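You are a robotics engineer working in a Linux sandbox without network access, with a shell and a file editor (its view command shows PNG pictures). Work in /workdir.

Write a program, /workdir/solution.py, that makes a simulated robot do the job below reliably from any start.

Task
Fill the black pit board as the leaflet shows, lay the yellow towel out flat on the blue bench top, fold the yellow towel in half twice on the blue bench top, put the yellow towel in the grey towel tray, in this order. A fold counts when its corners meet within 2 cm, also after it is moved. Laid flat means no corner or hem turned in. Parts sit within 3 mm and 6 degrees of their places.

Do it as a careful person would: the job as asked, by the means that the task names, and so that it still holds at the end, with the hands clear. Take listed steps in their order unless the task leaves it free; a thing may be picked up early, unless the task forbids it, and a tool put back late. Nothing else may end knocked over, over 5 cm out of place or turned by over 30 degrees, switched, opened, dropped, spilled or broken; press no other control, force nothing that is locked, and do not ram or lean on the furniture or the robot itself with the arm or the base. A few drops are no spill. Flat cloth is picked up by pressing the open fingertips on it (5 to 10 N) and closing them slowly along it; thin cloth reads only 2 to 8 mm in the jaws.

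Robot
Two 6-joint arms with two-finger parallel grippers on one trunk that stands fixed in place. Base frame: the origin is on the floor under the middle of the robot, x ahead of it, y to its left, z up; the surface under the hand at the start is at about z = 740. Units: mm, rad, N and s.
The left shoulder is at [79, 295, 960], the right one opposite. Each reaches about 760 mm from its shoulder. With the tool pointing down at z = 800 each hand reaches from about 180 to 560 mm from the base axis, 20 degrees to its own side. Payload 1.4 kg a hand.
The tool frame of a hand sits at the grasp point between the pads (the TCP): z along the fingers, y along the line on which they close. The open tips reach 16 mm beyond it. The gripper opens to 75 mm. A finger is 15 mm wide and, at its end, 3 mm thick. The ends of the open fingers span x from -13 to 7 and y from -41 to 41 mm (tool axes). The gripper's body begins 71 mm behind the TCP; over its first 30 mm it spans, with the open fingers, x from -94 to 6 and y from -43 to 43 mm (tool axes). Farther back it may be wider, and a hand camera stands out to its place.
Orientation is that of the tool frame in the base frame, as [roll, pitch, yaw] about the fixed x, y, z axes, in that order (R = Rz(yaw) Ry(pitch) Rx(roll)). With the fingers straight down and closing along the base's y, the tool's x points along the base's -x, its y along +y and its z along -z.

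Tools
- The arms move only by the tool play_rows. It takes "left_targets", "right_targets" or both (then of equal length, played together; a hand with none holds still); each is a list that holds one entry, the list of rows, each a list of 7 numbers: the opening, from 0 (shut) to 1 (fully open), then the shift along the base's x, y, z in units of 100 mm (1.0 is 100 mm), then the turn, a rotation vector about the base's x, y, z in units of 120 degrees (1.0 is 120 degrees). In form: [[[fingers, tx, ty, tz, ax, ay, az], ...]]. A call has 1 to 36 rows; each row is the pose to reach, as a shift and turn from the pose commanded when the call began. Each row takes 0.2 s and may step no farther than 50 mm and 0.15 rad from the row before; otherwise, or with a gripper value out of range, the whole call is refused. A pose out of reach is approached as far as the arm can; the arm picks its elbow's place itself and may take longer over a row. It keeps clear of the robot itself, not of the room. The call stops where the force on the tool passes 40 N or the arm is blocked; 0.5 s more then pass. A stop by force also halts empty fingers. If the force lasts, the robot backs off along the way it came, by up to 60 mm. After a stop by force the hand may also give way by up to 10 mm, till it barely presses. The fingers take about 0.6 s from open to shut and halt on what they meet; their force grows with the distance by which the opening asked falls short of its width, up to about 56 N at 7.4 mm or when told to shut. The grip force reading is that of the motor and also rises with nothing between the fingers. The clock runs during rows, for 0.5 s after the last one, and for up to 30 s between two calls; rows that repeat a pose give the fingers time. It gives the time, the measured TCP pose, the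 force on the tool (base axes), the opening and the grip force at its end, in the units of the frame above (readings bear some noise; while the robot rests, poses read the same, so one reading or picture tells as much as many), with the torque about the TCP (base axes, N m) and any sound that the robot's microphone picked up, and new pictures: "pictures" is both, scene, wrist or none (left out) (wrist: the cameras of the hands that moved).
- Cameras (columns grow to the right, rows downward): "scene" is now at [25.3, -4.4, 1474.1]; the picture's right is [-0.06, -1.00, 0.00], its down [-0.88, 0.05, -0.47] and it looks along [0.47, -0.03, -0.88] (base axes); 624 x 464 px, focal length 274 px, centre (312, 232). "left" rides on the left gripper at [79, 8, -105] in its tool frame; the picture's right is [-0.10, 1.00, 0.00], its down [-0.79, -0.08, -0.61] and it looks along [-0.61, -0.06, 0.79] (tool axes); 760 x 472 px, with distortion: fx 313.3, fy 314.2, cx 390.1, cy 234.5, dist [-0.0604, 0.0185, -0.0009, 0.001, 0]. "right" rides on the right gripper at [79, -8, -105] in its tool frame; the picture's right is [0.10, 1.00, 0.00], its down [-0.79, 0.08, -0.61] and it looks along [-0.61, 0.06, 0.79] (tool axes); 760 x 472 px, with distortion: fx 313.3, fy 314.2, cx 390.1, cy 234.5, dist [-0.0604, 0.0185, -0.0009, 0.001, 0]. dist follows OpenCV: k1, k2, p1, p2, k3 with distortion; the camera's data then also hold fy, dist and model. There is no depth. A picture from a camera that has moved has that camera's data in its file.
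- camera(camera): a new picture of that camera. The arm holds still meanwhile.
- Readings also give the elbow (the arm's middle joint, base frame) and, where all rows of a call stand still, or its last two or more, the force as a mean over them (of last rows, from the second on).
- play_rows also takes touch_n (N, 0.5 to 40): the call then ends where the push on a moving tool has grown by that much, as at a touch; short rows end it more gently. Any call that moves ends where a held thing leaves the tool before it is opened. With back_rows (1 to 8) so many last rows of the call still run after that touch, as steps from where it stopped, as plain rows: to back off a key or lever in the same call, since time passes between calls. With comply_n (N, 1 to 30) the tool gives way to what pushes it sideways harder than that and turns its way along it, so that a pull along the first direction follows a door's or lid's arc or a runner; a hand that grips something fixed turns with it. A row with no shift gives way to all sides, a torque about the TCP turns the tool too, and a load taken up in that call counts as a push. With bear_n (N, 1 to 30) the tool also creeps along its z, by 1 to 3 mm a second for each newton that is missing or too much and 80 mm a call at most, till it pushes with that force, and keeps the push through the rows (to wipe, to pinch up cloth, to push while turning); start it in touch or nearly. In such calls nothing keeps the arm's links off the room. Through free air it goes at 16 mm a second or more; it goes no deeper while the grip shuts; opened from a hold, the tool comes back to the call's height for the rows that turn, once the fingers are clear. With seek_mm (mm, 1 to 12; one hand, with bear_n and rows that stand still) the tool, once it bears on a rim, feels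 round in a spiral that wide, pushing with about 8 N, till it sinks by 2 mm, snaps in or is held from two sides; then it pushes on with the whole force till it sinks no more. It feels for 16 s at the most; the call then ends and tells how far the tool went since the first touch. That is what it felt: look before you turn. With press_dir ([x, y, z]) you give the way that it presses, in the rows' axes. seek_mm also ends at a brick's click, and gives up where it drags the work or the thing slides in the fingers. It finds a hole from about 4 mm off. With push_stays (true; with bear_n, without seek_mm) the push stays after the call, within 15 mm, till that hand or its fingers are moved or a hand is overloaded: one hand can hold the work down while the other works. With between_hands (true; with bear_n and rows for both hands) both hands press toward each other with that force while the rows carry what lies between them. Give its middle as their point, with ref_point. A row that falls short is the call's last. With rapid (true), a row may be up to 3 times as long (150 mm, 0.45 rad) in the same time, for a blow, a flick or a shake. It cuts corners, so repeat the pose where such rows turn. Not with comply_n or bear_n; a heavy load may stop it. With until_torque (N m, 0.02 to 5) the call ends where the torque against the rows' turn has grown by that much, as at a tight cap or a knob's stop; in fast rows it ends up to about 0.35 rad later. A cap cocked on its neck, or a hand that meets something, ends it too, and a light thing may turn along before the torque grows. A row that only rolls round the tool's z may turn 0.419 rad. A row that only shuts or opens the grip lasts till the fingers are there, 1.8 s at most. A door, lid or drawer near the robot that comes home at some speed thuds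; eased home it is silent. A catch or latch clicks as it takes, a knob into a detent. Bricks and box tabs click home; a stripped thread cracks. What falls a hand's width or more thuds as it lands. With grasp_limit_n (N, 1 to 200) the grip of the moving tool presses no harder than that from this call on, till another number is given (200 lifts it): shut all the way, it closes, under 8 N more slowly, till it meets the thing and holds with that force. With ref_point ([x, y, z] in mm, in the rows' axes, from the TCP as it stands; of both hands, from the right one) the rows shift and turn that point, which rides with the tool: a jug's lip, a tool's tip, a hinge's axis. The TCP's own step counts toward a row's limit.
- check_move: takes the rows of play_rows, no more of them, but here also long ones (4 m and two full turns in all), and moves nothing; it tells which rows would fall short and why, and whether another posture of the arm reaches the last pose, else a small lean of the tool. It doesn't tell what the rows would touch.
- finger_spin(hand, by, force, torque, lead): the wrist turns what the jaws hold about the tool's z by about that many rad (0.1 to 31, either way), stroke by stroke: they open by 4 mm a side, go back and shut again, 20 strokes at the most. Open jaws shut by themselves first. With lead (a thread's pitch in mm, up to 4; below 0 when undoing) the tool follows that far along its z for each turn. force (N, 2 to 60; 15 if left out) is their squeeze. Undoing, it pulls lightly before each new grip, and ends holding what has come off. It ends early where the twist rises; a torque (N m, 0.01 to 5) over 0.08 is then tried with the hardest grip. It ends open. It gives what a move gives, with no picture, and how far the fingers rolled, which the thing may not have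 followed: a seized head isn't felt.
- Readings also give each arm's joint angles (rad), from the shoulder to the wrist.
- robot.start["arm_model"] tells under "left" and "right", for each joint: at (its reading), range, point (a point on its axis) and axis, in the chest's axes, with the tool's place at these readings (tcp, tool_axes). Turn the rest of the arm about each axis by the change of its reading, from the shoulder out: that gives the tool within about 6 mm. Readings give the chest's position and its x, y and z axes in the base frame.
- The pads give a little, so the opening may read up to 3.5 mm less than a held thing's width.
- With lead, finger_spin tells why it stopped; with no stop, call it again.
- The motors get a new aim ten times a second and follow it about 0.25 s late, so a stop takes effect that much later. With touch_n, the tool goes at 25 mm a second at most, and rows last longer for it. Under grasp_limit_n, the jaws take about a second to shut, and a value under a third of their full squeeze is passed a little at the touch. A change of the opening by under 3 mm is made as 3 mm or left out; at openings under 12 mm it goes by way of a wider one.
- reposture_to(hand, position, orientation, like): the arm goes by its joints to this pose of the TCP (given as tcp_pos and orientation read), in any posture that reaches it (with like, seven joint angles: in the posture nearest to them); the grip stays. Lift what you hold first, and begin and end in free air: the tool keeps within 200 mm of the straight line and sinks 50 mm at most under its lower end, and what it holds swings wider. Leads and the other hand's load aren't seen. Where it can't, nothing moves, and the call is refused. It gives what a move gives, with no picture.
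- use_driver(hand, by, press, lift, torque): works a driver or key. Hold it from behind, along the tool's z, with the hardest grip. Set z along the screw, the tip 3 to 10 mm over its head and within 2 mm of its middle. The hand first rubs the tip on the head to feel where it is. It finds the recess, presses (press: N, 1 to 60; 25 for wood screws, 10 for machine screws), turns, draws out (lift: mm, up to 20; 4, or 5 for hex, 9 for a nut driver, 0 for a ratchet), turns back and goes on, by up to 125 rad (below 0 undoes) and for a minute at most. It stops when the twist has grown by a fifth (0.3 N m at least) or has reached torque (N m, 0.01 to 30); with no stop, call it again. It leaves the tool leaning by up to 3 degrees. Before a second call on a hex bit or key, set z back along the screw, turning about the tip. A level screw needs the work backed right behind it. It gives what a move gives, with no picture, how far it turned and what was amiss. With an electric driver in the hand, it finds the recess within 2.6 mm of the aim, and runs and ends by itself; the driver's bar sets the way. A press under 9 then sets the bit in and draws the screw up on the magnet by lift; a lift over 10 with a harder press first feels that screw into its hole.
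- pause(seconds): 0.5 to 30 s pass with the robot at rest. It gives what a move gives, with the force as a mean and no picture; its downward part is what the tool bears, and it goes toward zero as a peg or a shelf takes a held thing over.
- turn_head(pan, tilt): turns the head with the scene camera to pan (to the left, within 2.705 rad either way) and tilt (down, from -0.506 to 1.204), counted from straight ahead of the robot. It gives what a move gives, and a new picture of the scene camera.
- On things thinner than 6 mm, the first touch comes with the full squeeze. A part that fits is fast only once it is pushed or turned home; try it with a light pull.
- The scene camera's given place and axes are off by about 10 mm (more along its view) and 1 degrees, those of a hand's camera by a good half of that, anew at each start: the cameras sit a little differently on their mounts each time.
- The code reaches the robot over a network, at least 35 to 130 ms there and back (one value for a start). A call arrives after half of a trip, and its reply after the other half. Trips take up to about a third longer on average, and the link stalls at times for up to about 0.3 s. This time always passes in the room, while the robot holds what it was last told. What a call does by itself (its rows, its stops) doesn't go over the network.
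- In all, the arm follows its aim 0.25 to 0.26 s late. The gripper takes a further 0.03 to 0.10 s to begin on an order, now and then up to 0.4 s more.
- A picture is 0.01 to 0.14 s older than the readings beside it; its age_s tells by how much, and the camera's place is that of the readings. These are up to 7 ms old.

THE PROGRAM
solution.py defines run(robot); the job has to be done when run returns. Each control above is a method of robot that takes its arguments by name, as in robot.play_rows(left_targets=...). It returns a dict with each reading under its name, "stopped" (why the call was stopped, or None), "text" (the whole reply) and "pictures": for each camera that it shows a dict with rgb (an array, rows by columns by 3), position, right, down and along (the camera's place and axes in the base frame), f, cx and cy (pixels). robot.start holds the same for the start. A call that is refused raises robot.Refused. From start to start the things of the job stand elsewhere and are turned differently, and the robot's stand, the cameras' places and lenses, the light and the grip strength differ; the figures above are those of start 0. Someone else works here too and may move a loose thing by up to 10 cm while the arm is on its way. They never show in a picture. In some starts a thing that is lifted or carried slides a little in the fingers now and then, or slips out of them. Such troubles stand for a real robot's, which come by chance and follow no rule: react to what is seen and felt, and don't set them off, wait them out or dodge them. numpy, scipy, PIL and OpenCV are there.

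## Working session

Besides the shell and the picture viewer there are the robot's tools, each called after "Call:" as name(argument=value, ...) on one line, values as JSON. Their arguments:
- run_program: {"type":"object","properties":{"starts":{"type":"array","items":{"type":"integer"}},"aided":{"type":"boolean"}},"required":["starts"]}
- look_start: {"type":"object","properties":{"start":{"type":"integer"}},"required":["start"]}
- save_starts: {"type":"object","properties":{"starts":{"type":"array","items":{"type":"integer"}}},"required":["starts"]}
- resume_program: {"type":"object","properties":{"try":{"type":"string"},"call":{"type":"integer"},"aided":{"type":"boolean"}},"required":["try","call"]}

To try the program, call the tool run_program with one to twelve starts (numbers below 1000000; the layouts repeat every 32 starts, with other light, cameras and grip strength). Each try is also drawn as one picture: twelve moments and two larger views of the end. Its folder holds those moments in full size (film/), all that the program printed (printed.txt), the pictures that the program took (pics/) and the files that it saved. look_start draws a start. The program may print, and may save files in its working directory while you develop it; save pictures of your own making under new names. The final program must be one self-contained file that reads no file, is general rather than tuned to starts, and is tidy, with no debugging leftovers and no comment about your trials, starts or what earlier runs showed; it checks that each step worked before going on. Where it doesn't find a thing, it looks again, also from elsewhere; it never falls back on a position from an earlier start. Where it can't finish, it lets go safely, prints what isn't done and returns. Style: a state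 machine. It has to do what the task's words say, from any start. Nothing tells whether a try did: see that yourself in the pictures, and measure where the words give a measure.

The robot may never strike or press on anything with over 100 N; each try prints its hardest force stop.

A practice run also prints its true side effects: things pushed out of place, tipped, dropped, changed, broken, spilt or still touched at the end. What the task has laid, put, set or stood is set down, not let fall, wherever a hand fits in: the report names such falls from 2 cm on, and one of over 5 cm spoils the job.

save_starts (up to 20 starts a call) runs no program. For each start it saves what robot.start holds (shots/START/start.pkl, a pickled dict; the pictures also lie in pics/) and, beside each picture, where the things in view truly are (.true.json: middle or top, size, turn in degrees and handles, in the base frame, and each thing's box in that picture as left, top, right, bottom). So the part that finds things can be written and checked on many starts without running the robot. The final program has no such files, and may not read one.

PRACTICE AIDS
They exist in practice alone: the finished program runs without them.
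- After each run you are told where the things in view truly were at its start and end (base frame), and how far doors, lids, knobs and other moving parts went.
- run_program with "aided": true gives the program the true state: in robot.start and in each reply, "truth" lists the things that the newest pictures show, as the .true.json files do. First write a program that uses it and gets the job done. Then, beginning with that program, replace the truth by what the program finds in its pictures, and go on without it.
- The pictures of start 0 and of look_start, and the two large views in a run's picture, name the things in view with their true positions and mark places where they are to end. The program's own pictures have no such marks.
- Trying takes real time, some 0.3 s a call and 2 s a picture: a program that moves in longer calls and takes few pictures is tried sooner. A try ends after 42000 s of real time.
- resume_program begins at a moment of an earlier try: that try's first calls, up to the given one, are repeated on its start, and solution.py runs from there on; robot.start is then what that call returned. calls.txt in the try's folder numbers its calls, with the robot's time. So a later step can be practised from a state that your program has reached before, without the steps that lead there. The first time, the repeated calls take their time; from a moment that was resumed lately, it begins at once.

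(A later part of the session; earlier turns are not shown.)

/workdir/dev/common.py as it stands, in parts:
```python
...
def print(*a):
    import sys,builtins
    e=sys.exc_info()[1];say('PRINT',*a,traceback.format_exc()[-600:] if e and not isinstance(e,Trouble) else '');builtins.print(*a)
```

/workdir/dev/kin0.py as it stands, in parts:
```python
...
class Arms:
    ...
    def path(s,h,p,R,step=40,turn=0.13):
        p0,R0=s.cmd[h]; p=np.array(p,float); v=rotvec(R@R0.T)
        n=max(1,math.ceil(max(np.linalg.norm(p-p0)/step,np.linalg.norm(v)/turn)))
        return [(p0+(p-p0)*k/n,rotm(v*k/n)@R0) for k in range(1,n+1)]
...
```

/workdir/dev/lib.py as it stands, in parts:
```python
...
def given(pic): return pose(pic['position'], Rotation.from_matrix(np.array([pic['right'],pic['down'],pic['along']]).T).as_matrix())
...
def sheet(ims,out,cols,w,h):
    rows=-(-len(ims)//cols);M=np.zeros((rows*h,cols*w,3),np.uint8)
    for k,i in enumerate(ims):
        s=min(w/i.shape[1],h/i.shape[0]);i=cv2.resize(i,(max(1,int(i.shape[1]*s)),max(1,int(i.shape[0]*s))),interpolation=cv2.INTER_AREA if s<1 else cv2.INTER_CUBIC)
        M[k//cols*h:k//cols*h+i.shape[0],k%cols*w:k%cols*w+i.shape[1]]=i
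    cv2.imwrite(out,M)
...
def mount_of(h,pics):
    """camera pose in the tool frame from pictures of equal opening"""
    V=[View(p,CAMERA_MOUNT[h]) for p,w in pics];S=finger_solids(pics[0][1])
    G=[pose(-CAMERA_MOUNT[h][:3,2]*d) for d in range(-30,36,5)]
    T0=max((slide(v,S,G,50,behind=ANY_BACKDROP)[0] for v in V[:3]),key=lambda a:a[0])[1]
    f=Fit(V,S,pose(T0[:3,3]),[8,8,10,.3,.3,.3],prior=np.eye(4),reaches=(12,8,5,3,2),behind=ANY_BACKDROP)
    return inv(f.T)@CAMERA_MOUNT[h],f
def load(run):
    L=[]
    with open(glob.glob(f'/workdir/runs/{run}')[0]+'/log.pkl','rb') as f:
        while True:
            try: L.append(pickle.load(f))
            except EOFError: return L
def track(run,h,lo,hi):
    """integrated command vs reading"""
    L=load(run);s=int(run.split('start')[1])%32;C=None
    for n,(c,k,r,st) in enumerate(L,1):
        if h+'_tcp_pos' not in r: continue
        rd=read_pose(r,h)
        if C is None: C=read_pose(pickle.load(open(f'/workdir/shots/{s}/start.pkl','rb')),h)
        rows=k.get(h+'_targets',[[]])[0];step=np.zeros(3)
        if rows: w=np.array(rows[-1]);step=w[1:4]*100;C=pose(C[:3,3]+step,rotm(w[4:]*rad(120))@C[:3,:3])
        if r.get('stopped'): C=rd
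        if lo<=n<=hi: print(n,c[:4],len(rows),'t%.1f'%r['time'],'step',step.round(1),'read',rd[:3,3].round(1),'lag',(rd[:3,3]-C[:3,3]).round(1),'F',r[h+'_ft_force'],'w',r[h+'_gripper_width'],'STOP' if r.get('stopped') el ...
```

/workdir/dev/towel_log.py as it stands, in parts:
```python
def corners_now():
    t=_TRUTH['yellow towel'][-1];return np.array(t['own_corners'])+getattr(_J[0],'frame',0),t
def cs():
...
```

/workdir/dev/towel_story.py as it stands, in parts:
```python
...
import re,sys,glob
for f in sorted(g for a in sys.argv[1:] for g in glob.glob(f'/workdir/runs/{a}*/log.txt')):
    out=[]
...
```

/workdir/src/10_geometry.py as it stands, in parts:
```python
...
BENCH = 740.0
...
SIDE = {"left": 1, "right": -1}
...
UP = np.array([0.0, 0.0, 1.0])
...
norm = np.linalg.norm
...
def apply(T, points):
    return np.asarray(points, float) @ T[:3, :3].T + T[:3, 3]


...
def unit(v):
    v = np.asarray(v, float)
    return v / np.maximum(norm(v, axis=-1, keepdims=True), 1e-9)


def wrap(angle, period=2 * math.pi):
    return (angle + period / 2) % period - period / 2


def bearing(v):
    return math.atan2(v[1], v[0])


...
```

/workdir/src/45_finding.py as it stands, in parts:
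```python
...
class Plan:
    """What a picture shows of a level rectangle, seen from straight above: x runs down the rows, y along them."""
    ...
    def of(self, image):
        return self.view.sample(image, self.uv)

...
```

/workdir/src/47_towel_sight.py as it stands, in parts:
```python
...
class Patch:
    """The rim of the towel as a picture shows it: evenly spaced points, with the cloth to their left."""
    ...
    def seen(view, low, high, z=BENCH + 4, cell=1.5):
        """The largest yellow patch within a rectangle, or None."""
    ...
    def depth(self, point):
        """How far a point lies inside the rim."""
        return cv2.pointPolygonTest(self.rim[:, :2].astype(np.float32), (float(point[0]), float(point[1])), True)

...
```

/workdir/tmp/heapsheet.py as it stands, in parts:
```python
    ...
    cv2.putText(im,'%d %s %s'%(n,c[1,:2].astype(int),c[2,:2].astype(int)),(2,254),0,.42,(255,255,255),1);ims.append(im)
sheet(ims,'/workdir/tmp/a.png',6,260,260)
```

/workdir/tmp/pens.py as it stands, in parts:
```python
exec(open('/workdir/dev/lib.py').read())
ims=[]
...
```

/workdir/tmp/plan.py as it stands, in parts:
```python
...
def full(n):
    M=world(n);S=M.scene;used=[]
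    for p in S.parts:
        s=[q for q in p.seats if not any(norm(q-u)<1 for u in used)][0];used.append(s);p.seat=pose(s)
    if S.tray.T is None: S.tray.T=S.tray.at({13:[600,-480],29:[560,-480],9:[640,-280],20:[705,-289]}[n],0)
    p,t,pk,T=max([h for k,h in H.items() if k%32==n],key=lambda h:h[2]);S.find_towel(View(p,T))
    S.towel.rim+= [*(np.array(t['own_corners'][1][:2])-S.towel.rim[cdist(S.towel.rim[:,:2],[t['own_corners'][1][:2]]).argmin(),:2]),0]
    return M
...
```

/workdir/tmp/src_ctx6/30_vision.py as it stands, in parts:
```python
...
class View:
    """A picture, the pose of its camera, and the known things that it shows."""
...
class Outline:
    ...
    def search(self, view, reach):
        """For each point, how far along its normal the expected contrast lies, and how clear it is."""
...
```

```bash
cd /workdir; cat > dev/corner_stats.py <<'E'
"""corner pinches: the true corner relative to the fingertips before the press and after the shut"""
exec(open('/workdir/dev/lib.py').read())
def tw(r):
    t=[x for x in r.get('truth',[]) if x['name']=='yellow towel'];return t and np.array(t[0]['own_corners'])
rows=[]
for run in sorted(os.path.basename(g) for a in sys.argv[1:] for g in glob.glob(f'/workdir/runs/{a}*')):
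    L=load(run);txt=open(f'/workdir/runs/{run}/log.txt').read()
    import re
    b=re.search(r'calib left.*\[ *([-\d.]+) +([-\d.]+) +740',txt);tb=[t for c,k,r,s in L[:30] for t in r.get('truth',[]) if 'board' in t['name']][0]['centre']
    fr=np.array([float(b[1])-tb[0],float(b[2])-tb[1],0])
    for n,(c,k,r,st) in enumerate(L):
        if k.get('bear_n')==5 and not L[n-1][1].get('bear_n'):
            e=n
            while L[e+1][1].get('bear_n'): e+=1
            for h in SIDE:
                if h+'_targets' in k and 28<k[h+'_targets'][0][0][0]*75<39:
                    T0,T1,T2=(L[j][3][h]['T'] for j in (n-1,n,e));C=tw(L[n-1][2])+fr;C2=tw(L[e][2])+fr
                    a=unit(np.cross(T0[:3,1],UP));s=np.cross(UP,a);edge=lambda T:apply(T,[6,0,16.2]);i=norm(C-edge(T0),axis=1).argmin()
                    inw=unit((unit(C[(i+1)%4]-C[i])+unit(C[i-1]-C[i]))*[1,1,0]);rel=lambda T,c:((edge(T)-c)@a,(edge(T)-c)@s)
                    rows.append((L[e+1][3][h]['width'],'%s#%d %s c%d z%d hd%4d rel%4d ln%2d  tip-c a%3.0f s%3.0f | z %2.0f>%2.0f skid %2.0f,%2.0f | end a%3.0f s%3.0f cz%2.0f %s w%.1f'%(run[-3:],n+1,h[0],i,C[i,2]-740,math.degrees(bearing(a)),math.degrees(wrap(bearing(a)-bearing(inw))),math.degrees(math.asin(T0[:3,2]@a)),*rel(T0,C[i]),edge(T1)[2]-740,edge(T2)[2]-740,(edge(T2)-edge(T0))@a,(edge(T2)-edge(T0))@s,*rel(T2,C2[i]),C2[i,2]-740,'P'*(e-n>1),L[e+1][3][h]['width'])))
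for w,t in sorted(rows,key=lambda r:r[0]>1.5): print(re.sub(' +',' ',t))
E
python dev/corner_stats.py 036 > tmp/cs.txt; wc -l tmp/cs.txt; grep -c "w0.0\|w1.[0-4]" tmp/cs.txt; head -26 tmp/cs.txt; echo; tail -n +27 tmp/cs.txt | awk 'NR%2==0'
```

```text
91 tmp/cs.txt
22
320#351 l c1 z3 hd -47 rel -4 ln-14 tip-c a 15 s 1 | z 10> 9 skid -1,-2 | end a 15 s 1 cz 4 w0.0
321#288 l c1 z3 hd -25 rel -38 ln24 tip-c a 14 s 2 | z 6> 3 skid 8,-3 | end a 18 s -3 cz 3 w0.0
321#300 l c1 z3 hd -26 rel -38 ln25 tip-c a 18 s -4 | z 4> 2 skid 8,-2 | end a 18 s 1 cz 6 w0.0
321#326 l c1 z3 hd 13 rel -5 ln34 tip-c a 18 s 1 | z 4> 4 skid 6,-7 | end a 19 s 3 cz10 w0.0
321#338 r c1 z7 hd 23 rel 2 ln25 tip-c a 20 s 1 | z 4> 3 skid 13, 2 | end a 22 s 1 cz 5 w0.0
321#350 r c1 z7 hd 25 rel 3 ln24 tip-c a 20 s 0 | z 4> 3 skid 9, 1 | end a 19 s 3 cz12 w0.0
324#363 l c1 z3 hd -45 rel 0 ln14 tip-c a-53 s-79 | z 5> 5 skid 5,-1 | end a-42 s-71 cz 3 w0.0
325#334 r c1 z3 hd 141 rel-178 ln25 tip-c a-27 s 2 | z 5> 4 skid 2,-5 | end a-26 s -3 cz 7 w0.0
325#346 r c1 z6 hd 144 rel-175 ln25 tip-c a-24 s 3 | z 4> 4 skid 0,-6 | end a-24 s -8 cz12 w0.0
328#330 l c3 z5 hd -30 rel 166 ln42 tip-c a-29 s -0 | z 4> 2 skid 22,-8 | end a-27 s 9 cz 6 w0.0
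328#344 l c3 z5 hd -38 rel 162 ln41 tip-c a-28 s -1 | z 4> 2 skid 21,-3 | end a-27 s 6 cz 6 w0.0
328#358 l c1 z5 hd -71 rel -20 ln-15 tip-c a 11 s 6 | z 8> 8 skid -0, 1 | end a 11 s 12 cz 5 w0.0
328#372 l c3 z5 hd -40 rel 164 ln41 tip-c a-29 s 1 | z 4> 2 skid 20,-2 | end a-27 s -3 cz 6 w0.0
329#310 l c1 z5 hd -43 rel 5 ln 0 tip-c a 15 s 0 | z 4> 4 skid 3,-0 | end a 17 s 2 cz 3 w0.0
329#324 l c1 z5 hd -36 rel 10 ln-15 tip-c a 14 s -2 | z 8> 8 skid -1,-1 | end a 14 s -2 cz 6 w0.0
329#338 l c1 z5 hd -41 rel 5 ln-14 tip-c a 12 s -0 | z 7> 8 skid 1,-2 | end a 12 s 6 cz 7 w1.4
329#352 l c1 z5 hd -43 rel 2 ln-15 tip-c a 14 s 7 | z 8> 8 skid -0,-2 | end a 13 s 10 cz 6 w0.0
337#382 r c2 z3 hd -16 rel-164 ln24 tip-c a-26 s -2 | z 2>-1 skid 12, 4 | end a-25 s -4 cz 3 w0.0
337#396 r c2 z3 hd -16 rel-163 ln24 tip-c a-28 s -1 | z 2>-1 skid 15, 7 | end a-26 s -1 cz 3 P w0.0
350#308 r c1 z3 hd 12 rel -25 ln34 tip-c a 11 s -2 | z 2> 1 skid 16,10 | end a 15 s -2 cz 6 w0.0
350#322 l c2 z3 hd -9 rel-177 ln42 tip-c a-30 s 0 | z 28> 7 skid 1,-1 | end a-29 s -0 cz 3 P w0.0
350#322 r c1 z6 hd 6 rel -43 ln27 tip-c a 28 s-11 | z 66>46 skid 0,-2 | end a 28 s-13 cz 6 P w0.0
320#336 l c1 z3 hd -13 rel -23 ln24 tip-c a 19 s -3 | z 8> 7 skid 9,-3 | end a 19 s-14 cz 8 w3.1
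320#336 r c2 z3 hd 77 rel -59 ln35 tip-c a 11 s 16 | z 2>-0 skid 5,-7 | end a 11 s 2 cz 2 w3.4
320#351 r c2 z3 hd 62 rel 16 ln14 tip-c a 16 s-10 | z 3> 3 skid 3,-3 | end a 18 s -1 cz 2 w3.4
321#312 l c1 z6 hd -34 rel -47 ln25 tip-c a 19 s -0 | z 3> 3 skid 10,-2 | end a 20 s 0 cz 7 w2.6

323#375 r c1 z2 hd 52 rel 26 ln24 tip-c a -9 s-36 | z 6> 5 skid 10, 1 | end a -5 s-21 cz 2 w2.9
323#399 l c2 z31 hd 46 rel -3 ln-30 tip-c a-16 s 7 | z 17>16 skid -3,-1 | end a-14 s 2 cz33 P w4.6
323#427 l c2 z16 hd-133 rel-172 ln35 tip-c a-11 s 7 | z 5> 5 skid 1, 6 | end a-10 s 0 cz18 w4.1
324#318 r c2 z3 hd 27 rel-149 ln42 tip-c a-29 s 5 | z 3> 1 skid 18,-3 | end a-32 s 3 cz 6 w2.9
324#348 r c2 z9 hd -33 rel-143 ln25 tip-c a 87 s 77 | z 5> 4 skid 6, 7 | end a 76 s 75 cz 7 w4.6
324#377 l c1 z3 hd -40 rel 3 ln 0 tip-c a-72 s-76 | z 5> 5 skid 6,-5 | end a-58 s-68 cz 3 w3.8
324#392 l c1 z4 hd -44 rel 19 ln25 tip-c a-63 s-89 | z 3> 3 skid 13,-1 | end a-58 s-93 cz 3 w4.4
324#407 l c1 z5 hd -38 rel 31 ln15 tip-c a-66 s-96 | z 4> 3 skid 5,-3 | end a-56 s-95 cz 5 w2.9
325#322 r c1 z3 hd -16 rel -36 ln42 tip-c a 11 s -2 | z 2> 2 skid 3, 2 | end a 15 s 1 cz 4 w3.4
325#372 l c1 z7 hd -40 rel 0 ln24 tip-c a 17 s 1 | z 7> 6 skid 12,-1 | end a 12 s 8 cz 3 w3.1
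325#387 l c1 z6 hd -51 rel -7 ln24 tip-c a 17 s 1 | z 5> 4 skid 10, 1 | end a 17 s 2 cz 4 w3.6
328#301 r c1 z3 hd -25 rel -34 ln25 tip-c a 16 s 2 | z 7> 4 skid 4, 5 | end a 19 s -2 cz 3 w3.0
328#315 r c2 z3 hd 86 rel -11 ln24 tip-c a 17 s -2 | z 3> 2 skid 4, 0 | end a 19 s 3 cz 7 w3.4
328#344 r c2 z8 hd 59 rel 4 ln14 tip-c a 18 s 1 | z 4> 4 skid 5,-2 | end a 17 s 2 cz12 w4.9
328#372 r c2 z9 hd 66 rel 10 ln24 tip-c a 16 s -3 | z 2> 2 skid 10,-6 | end a 16 s 2 cz 4 w4.9
329#295 l c1 z3 hd -53 rel -28 ln24 tip-c a 16 s -0 | z 4> 3 skid 10, 1 | end a 13 s 5 cz 3 w4.1
329#310 r c2 z6 hd 49 rel 2 ln14 tip-c a 19 s -2 | z 6> 6 skid 7, 3 | end a 20 s 2 cz 9 w4.1
329#338 r c2 z9 hd 48 rel 1 ln 0 tip-c a 15 s -2 | z 7> 6 skid 2, 2 | end a 17 s 3 cz10 w4.0
337#129 r c0 z7 hd 36 rel 72 ln14 tip-c a 7 s-47 | z 6> 6 skid 6,-1 | end a 18 s-28 cz 3 w5.0
337#396 l c1 z3 hd -9 rel -55 ln42 tip-c a 12 s 2 | z 11> 6 skid 13,-8 | end a 13 s -6 cz 3 P w4.0
337#412 r c2 z3 hd -22 rel-167 ln25 tip-c a-25 s 2 | z 1>-2 skid 12, 7 | end a-25 s -0 cz 5 P w3.4
337#429 r c2 z3 hd 81 rel 39 ln24 tip-c a 11 s-11 | z 6> 7 skid 0,-9 | end a 14 s -8 cz 1 w3.8
337#459 r c2 z7 hd 45 rel -89 ln25 tip-c a 2 s 15 | z 6> 5 skid 7,-7 | end a 3 s -1 cz 1 w3.8
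340#420 l c1 z3 hd -29 rel 2 ln24 tip-c a 17 s 1 | z 4> 4 skid 11,-2 | end a 8 s-11 cz 2 w3.0
340#435 l c1 z3 hd -52 rel -5 ln25 tip-c a 13 s-10 | z 6> 5 skid 8, 1 | end a 15 s-17 cz12 w3.0
340#450 l c1 z3 hd -41 rel 8 ln24 tip-c a -8 s-27 | z 5> 5 skid 11, 2 | end a -7 s-18 cz 3 w4.5
340#465 l c1 z3 hd -42 rel 3 ln24 tip-c a-10 s-31 | z 5> 5 skid 9, 0 | end a -7 s-25 cz 3 w3.8
340#480 l c1 z3 hd -46 rel -10 ln24 tip-c a-22 s 24 | z 5> 7 skid 11, 2 | end a-21 s 10 cz 2 w6.6
342#434 l c1 z3 hd -32 rel -48 ln25 tip-c a 16 s 2 | z 4> 3 skid 5,-3 | end a 22 s 1 cz 4 w3.4
342#448 r c2 z3 hd 86 rel -21 ln35 tip-c a 14 s 7 | z 2> 0 skid 3,-3 | end a 16 s 3 cz 7 w3.6
350#338 l c2 z3 hd -9 rel-178 ln41 tip-c a-29 s -0 | z 4> 1 skid 24,-4 | end a-29 s -8 cz11 w4.3
350#368 l c3 z5 hd -40 rel -14 ln24 tip-c a 15 s -1 | z 4> 3 skid 11, 6 | end a 18 s 0 cz 4 w2.7
```

```bash
cd /workdir; cat > dev/heads.py <<'E'
"""heads.py cols size run:n,n,n ... : top views round the towel from head pictures, with the true corners"""
exec(open('/workdir/dev/lib.py').read())
ims=[];cols,Z=int(sys.argv[1]),int(sys.argv[2])
for a in sys.argv[3:]:
    run,ns=a.split(':');run=os.path.basename(glob.glob('/workdir/runs/%s*%s'%tuple(run.split('_')))[0]);L=load(run)
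    for n in map(int,ns.split(',')):
        r=L[n-1][2];p=r['pictures']['scene'];v=View(p,given(p));P=Patch.seen(v,[150,-700],[900,700]);m=P.middle
        pl=Plan(v,m-215,m+215,BENCH+4,430/Z);im=np.ascontiguousarray(pl.of(p['rgb'].astype(np.float32)).astype(np.uint8)[::-1,::-1,::-1])
        t=[x for x in r.get('truth',[]) if x['name']=='yellow towel']
        if t:
            b=t[0]['box'] if 'box' in t[0] else None;c=np.array(t[0]['own_corners']);sh=min(((dx,dy) for dx in range(-24,25,4) for dy in range(-24,25,4)),key=lambda d:sum(min(8,abs(P.depth(q[:2]+d))) for q in c)+.1*norm(d))
            for i,q in enumerate(c):
                u=(Z-1-(q[:2]+sh-pl.low)/pl.cell)[::-1].astype(int);cv2.circle(im,tuple(map(int,u)),2,(0,0,255),-1);cv2.putText(im,'%d'%i,(int(u[0])+3+5*i,int(u[1])),0,.4,(255,255,255),1)
        cv2.putText(im,'%s #%d (%d,%d)'%(run[-3:],n,*m[:2]),(2,Z-5),0,.45,(255,255,255),1);ims.append(im)
sheet(ims,'/workdir/tmp/a.png',cols,Z,Z)
E
python dev/heads.py 6 260 036_340:413,428,443,458,473,488 036_328:308,323,337 036_329:288,303,359 036_325:329,365,380 036_337:405,422,452 036_324:341,356,385 036_350:361,391,421 036_323:356,370,382,394,408 036_321:321
```

```text
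(no output)
```

View /workdir/tmp/a.png

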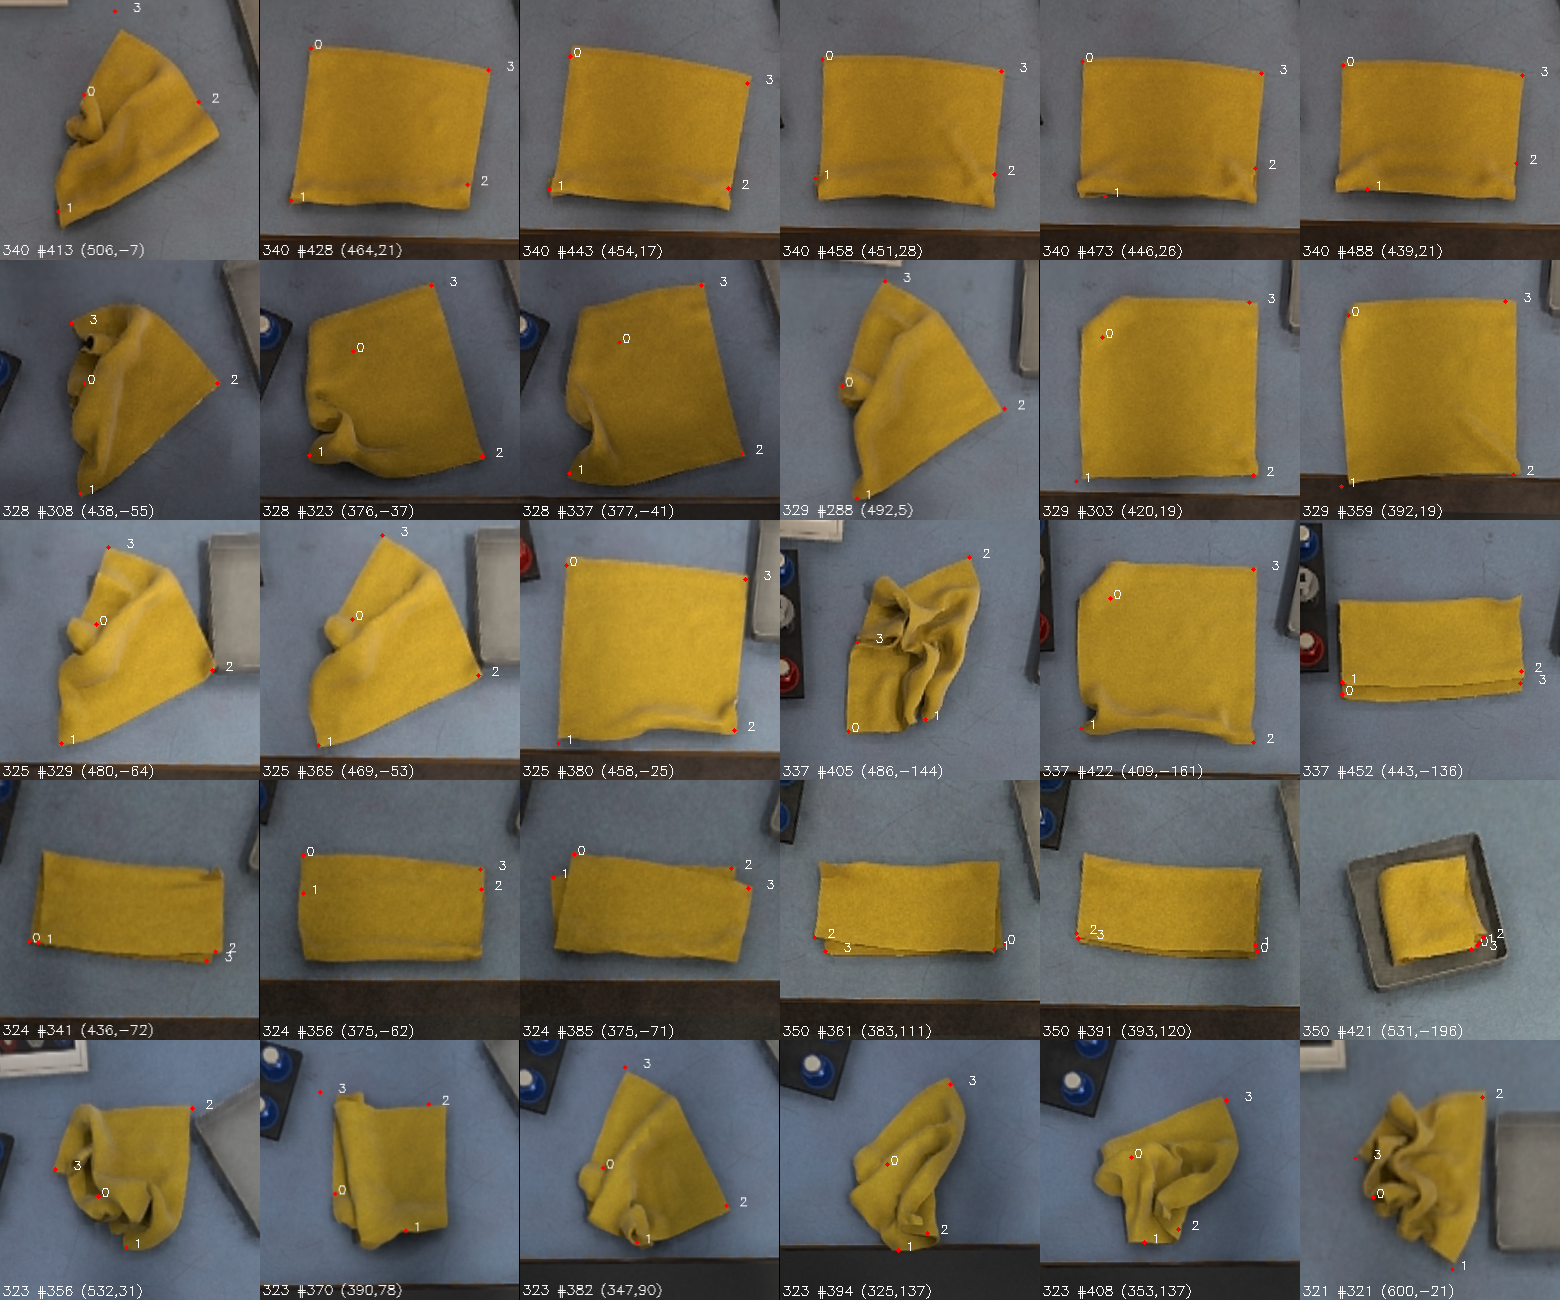

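```bash
cd /workdir; wc -l src/* dev/*.py; cat dev/build.sh
```

```text
   108 src/10_geometry.py
    43 src/20_kinematics.py
   257 src/30_vision.py
   170 src/40_models.py
   213 src/45_finding.py
   103 src/47_towel_sight.py
   249 src/50_arms.py
   223 src/60_moving.py
   427 src/70_parts.py
   233 src/75_strokes.py
   252 src/80_towel.py
   200 src/90_job.py
    44 dev/common.py
    21 dev/corner_stats.py
    12 dev/crops.py
    24 dev/dry.py
    23 dev/ex1.py
    42 dev/ex10.py
    26 dev/ex2.py
    23 dev/ex3.py
     6 dev/ex4.py
    40 dev/ex5.py
    66 dev/ex6.py
    79 dev/ex7.py
    20 dev/ex8.py
    11 dev/ex9.py
    34 dev/fake.py
    15 dev/heads.py
    15 dev/hook.py
    78 dev/kin0.py
    27 dev/lab.py
    30 dev/lab_fold.py
    53 dev/lib.py
    56 dev/mock.py
    12 dev/mont.py
     9 dev/pics.py
     9 dev/pinches.py
    15 dev/short.py
    18 dev/state.py
    13 dev/story.py
     5 dev/sub.py
     8 dev/tips.py
    28 dev/towel_log.py
    15 dev/towel_story.py
     1 dev/variant.py
  3356 total
#!/bin/bash
# build.sh [dev files...] : concatenates src (+ dev additions) into solution.py
cd /workdir
python - "$@" <<'P'
import glob,sys
parts=[open(f).read().strip('\n') for f in sorted(glob.glob('src/[0-9]*.py'))+sys.argv[1:]]
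open('solution.py','w').write('\n\n\n'.join(parts)+'\n')
compile(open('solution.py').read(),'solution.py','exec')
P
```

```bash
cd /workdir; cat src/75_strokes.py
```

```text
# ---------------------------------------------------------------- strokes: pinching the cloth and carrying it

PINCH_LEANS = (-30, -15, 0, 15, 25, 35, 42)
PINCH_STYLES = np.array(list(itertools.product(range(-45, 46, 15), PINCH_LEANS, [0])))
CARRY_STYLES = np.array(list(itertools.product(range(-60, 61, 12), (*PINCH_LEANS, 52, 65), range(-45, 46, 15))))
WITHDRAWAL = pose([0, 0, -45])

Route = collections.namedtuple("Route", "cost paths")


class Manner(typing.NamedTuple):
    """How to make a stroke. Angles are in degrees."""

    opening: float
    lean: float
    bite: tuple  # the least and the most that the jaws may read with the right layers between them
    release: float  # the opening for letting go
    sight: float = 50  # how far round the fingers the hand's camera checks the rim
    skew: float = 0  # how far the hand may be turned off its heading for the pinch
    twist: float = 0  # and later on; with none, it also keeps its lean and takes the stops' rolls
    skid: float = 0  # how far the fingertips slide ahead under the push, for each degree of lean
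    swept: float = 0  # for a scoop: the opening at the second stop, to which one finger sweeps along the bench
    rolls: tuple = ()  # and the hand's roll at these two stops


def tips_at(point, heading, lean, roll=0.0):
    """The tool pose that has the foremost edge of the fingertips at a point."""
    turn = rz(heading) @ rx(roll) @ ry(math.pi - lean)
    return pose(point, turn) @ pose([-6.5 * np.clip(lean / rad(15), -0.85, 1), 0, -16.2])


def tips_of(arm):
    return apply(arm.T, [0, 0, 16.2])


def scoop(edge, outward, manner):
    """The first two stops for taking an edge: one finger pins the cloth, the other sweeps it up from outside."""

    def half_span(opening, roll):
        return opening / 2 * (UP * math.sin(roll) - outward * math.cos(roll))

    jaws = list(zip((manner.opening, manner.swept), np.radians(manner.rolls)))
    pin = edge + 8 * outward + UP + 2 * half_span(*jaws[0])
    return [Stop(pin - half_span(opening, roll), bearing(outward) - math.pi / 2, -roll) for opening, roll in jaws]


def cheapest(routes):
    return min(filter(None, routes), key=lambda route: route[0], default=None)


class Ground:
    """A map of how far each spot of the bench top lies from things, from the edges and from the head's blind zone."""

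    CELL, LOW = 3.0, np.array([100.0, -900.0])

    def __init__(self, scene, things):
        x, y = np.mgrid[0:300, 0:600] * self.CELL + self.LOW[:, None, None]
        low, high = scene.bounds()
        free = ((x > max(low[0] - 6, 180)) & (x < high[0]) & (y > low[1]) & (y < high[1])).astype(np.uint8)
        for solids, T in things:
            cells = self.cells(apply(T, np.vstack([solid.points for solid in solids])))
            cv2.fillConvexPoly(free, cv2.convexHull(cells[:, ::-1].astype(np.int32)), 0)
        self.map = self.CELL * (cv2.distanceTransform(free, cv2.DIST_L2, 5) - cv2.distanceTransform(1 - free, cv2.DIST_L2, 5))

    def cells(self, points):
        return np.clip(((points[..., :2] - self.LOW) / self.CELL).round().astype(int), 0, [299, 599])

    def room(self, middles, turn, length, width):
        """The least clearance round rectangles whose length lies along a direction."""
        share = np.linspace(-0.5, 0.5, 16)
        rim = np.array([(s * length, e * width, 0) for a in share for b in (-0.5, 0.5) for s, e in ((a, b), (b, a))])
        cells = self.cells(np.asarray(middles)[..., None, :] + rim @ rz(turn).T)
        return self.map[cells[..., 0], cells[..., 1]].min(-1)


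class Stroker:
    """Finds hand poses for the stops of a stroke, and makes the stroke."""

    def __init__(self, mover):
        self.mover, self.rig, self.scene, self.arms = mover, mover.rig, mover.scene, mover.arms
        self.pinching = {}

    def route(self, arm, stops, manner, mate=None, but=()):
        """The cheapest Route of an arm through some stops, clear of the other arm's balls at each; or None."""
        clearance = self.mover.room(arm, self.scene.heap, *but, other=False)

        def pose_at(k, style):
            point, heading, roll = stops[k]
            heading, roll = heading + rad(style[0]), roll * math.copysign(1, 90 - style[0]) + rad(style[2])
            return tips_at(point - (k == 0) * manner.skid * style[1] * level(heading), heading, rad(style[1]), roll)

        def awkwardness(k, style):
            T, width = pose_at(k, style), manner.release if k else manner.opening
            poses = [T] + [shifted(T, UP * 45)] * (k == 0) + [T @ WITHDRAWAL] * (k == len(stops) - 1)
            cost = max(strain(arm, P) for P in poses)
            if cost == math.inf:
                return cost
            apart = gap_between(arm.balls(T, width), mate[k]) if mate else math.inf
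            cost += crowding(min(apart, *(clearance(P, width, True) for P in poses)) - 5)
            return cost / 3 if k else cost

        def steady(side):
            def whole(choice):
                if any(strain(arm, pose_at(k, choice[1])) == math.inf for k in range(len(stops))):
                    return math.inf
                return sum(awkwardness(k, choice[1]) for k in range(len(stops)))

            best = least_costly([(0.03 * abs(lean - manner.lean), (side, lean, 0)) for lean in PINCH_LEANS], whole)
            return best and (best[0], [best[1]] * len(stops))

        def adapting(side):
            styles = PINCH_STYLES[abs(PINCH_STYLES[:, 0]) <= manner.skew]
            twists = CARRY_STYLES[abs(CARRY_STYLES[:, 0]) <= manner.twist]
            choices, steps = zip(abs(styles - [0, manner.lean, 0]) @ [0.05, 0.03, 0], styles + [side, 0, 0]), []
            while len(steps) < len(stops):
                steps.append(least_costly(choices, lambda choice: awkwardness(len(steps), choice[1])))
                if not steps[-1]:
                    return None
                styles = twists + [steps[0][1][0], 0, 0]
                changes = (norm(styles - steps[-1][1], axis=1) / 70) ** 2
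                choices = zip(changes + abs(twists) @ [0.1 / manner.twist, 0, 0.002], styles)
            return sum(step[0] for step in steps), [step[1] for step in steps]

        best = cheapest(map(adapting if manner.twist else steady, (0, 180)))
        return best and Route(best[0], {arm: [pose_at(k, style) for k, style in enumerate(best[1])]})

    def plan(self, strokes, manner, but=()):
        """The Route for one or two arms, each with its list of stops; or None."""
        cost, paths, mate = 0.0, {}, None
        for arm, stops in strokes.items():
            route = self.route(arm, stops, manner, mate, but)
            if not route:
                return None
            cost, paths = cost + route.cost, paths | route.paths
            mate = [arm.balls(T, manner.opening) for T in paths[arm]]
        return Route(cost, paths)

    def best_plan(self, choices, manner, but=()):
        """The Route for the best of some (cost, strokes) choices, or None."""
        best = None
        for cost, strokes in sorted(choices, key=lambda choice: choice[0]):
            route = (not best or cost < best.cost) and self.plan(strokes, manner, but)
            best = cheapest([best, route and Route(cost + route.cost, route.paths)])
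        return best

    def displacement(self, arm, point, reach):
        """How far the towel's rim round a point lies from where the head saw it, by the hand's picture; or None."""
        view, slack, cell = self.rig.hand_view(arm), 10, 2.5
        plan = Plan(view, point - reach, point + reach, BENCH + 4, cell)
        free = unhidden(view, view.things + gripper(self.mover.other(arm).T, self.mover.other(arm).width))
        valid = ((plan.of(free) > 0.5) & plan.seen).astype(np.float32)
        seen = plan.of(yellow(view).astype(np.float32)) > 0.5
        expected = np.zeros(np.array(valid.shape) + 2 * slack, np.float32)
        cells = (self.scene.towel.rim[:, :2] - plan.low) / cell + slack
        cv2.fillPoly(expected, [(cells[:, ::-1] * 16).round().astype(np.int32)], 1, shift=4)
        wrong = cv2.matchTemplate(expected, valid * (1 - 2 * seen).astype(np.float32), cv2.TM_CCORR) + (valid * seen).sum()
        shifts = -cell * (np.moveaxis(np.indices(wrong.shape), 0, 2) - slack)
        k = np.unravel_index((wrong + 0.1 * (shifts**2).sum(2)).argmin(), wrong.shape)
        return np.r_[shifts[k], 0], wrong[k] / (valid.sum() + 100)

    def approach(self, goals, manner):
        """Bring the open fingertips to just over their places, and see that the towel still lies there."""
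        for k, (arm, T) in enumerate(goals.items()):
            arm.opening = manner.opening
            self.mover.travel(arm, shifted(T, UP * 45), margin=18, but=(self.scene.heap,), alone=k == 0)
        for arm, T in goals.items():
            shift, mismatch = self.displacement(arm, T[:3, 3], manner.sight)
            if norm(shift) > 20 or mismatch > 0.25:
                raise Trouble("the towel is not where it was seen")
        for height in (20, 11):
            self.rig.settle({arm: shifted(T, UP * height) for arm, T in goals.items()}, tries=1)

    def sweep_shut(self, arm, start, end, manner):
        """Close the jaws on the bench with one fingertip keeping its place."""
        lag = arm.true(arm.aim)[:3, 3] - start[:3, 3]
        rows = [arm.reading_at(shifted(T, lag)) for T in line(start, end, 7)]
        widths = np.linspace(manner.opening, manner.swept, 8)[1:]
        self.rig.send({arm: rows}, {arm: widths}, bear_n=5, press_dir=[0, 0, -1])
        arm.opening = manner.swept

    def pinch(self, paths, manner):
        """Pinch the towel at the start of each path and raise it a little; gives the rest of the paths."""
        self.approach({arm: path[0] for arm, path in paths.items()}, manner)
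        self.pinching = paths
        self.rig.press(paths, 5, 5)
        perched = [arm for arm, path in paths.items() if manner.skew and arm.T[2, 3] > path[0][2, 3] + 7]
        if perched:
            self.rig.grip({arm: 22 if arm in perched else arm.opening for arm in paths}, bear_n=5, press_dir=[0, 0, -1])
            self.rig.press(paths, 5, 4)
        for arm, path in paths.items() if manner.swept else ():
            self.sweep_shut(arm, *path[:2], manner)
        self.rig.grip({arm: 0 for arm in paths}, 1 if manner.swept else 2, bear_n=5, press_dir=[0, 0, -1])
        self.rig.lift(paths, 35)
        if not all(manner.bite[0] < arm.width < manner.bite[1] for arm in paths):
            self.release(manner.opening)
            raise Trouble("a pinch has not taken the layers it should")
        return {arm: path[2 if manner.swept else 1 :] for arm, path in paths.items()}

    def carry(self, paths, speed=0.4, rest=0):
        """Follow paths in step, by straight lines."""
        lines = {arm: [T for A, B in zip([arm.T] + path, path) for T in line(A, B, 4)] for arm, path in paths.items()}
        if self.rig.play(lines, speed, rest, trust=0.7) or any(arm.width < 1.5 for arm in paths):
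            raise Trouble("the towel has slipped or caught on something")

    def stroke(self, route, manner):
        """Make a stroke that has to end at just the right place."""
        if not route:
            raise Trouble("the towel is out of reach")
        paths = self.pinch(route.paths, manner)
        self.carry(paths)
        self.rig.settle({arm: path[-1] for arm, path in paths.items()}, tries=1, speed=0.3)
        self.release(manner.release)

    def set_down(self):
        """End a stroke that went wrong: at its end if the cloth has slipped, else back where it began."""
        if self.pinching:
            passed = max(np.argmin([strides(arm.T, T) for T in path]) for arm, path in self.pinching.items())
            way = 1 if any(arm.width < 1.5 for arm in self.pinching) else -1
            paths = {arm: [shifted(T, UP * 10) for T in path[passed::way]] for arm, path in self.pinching.items()}
            try:
                self.rig.play(paths, 0.4, trust=1.0)
            finally:
                self.release(40)

    def release(self, opening):
        """Open the jaws and draw the fingers out of the cloth."""
        arms, self.pinching = self.pinching, {}
        self.rig.grip({arm: opening for arm in arms}, 2)
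        paths = {}
        for arm in arms:
            free = within_reach(arm, arm.T, shifted(arm.T @ WITHDRAWAL, UP * 5))
            paths[arm] = line(arm.T, free, 4) + line(free, within_reach(arm, free, shifted(free, UP * 40)), 4)
        self.rig.play(paths, 0.3, trust=1.0)
```

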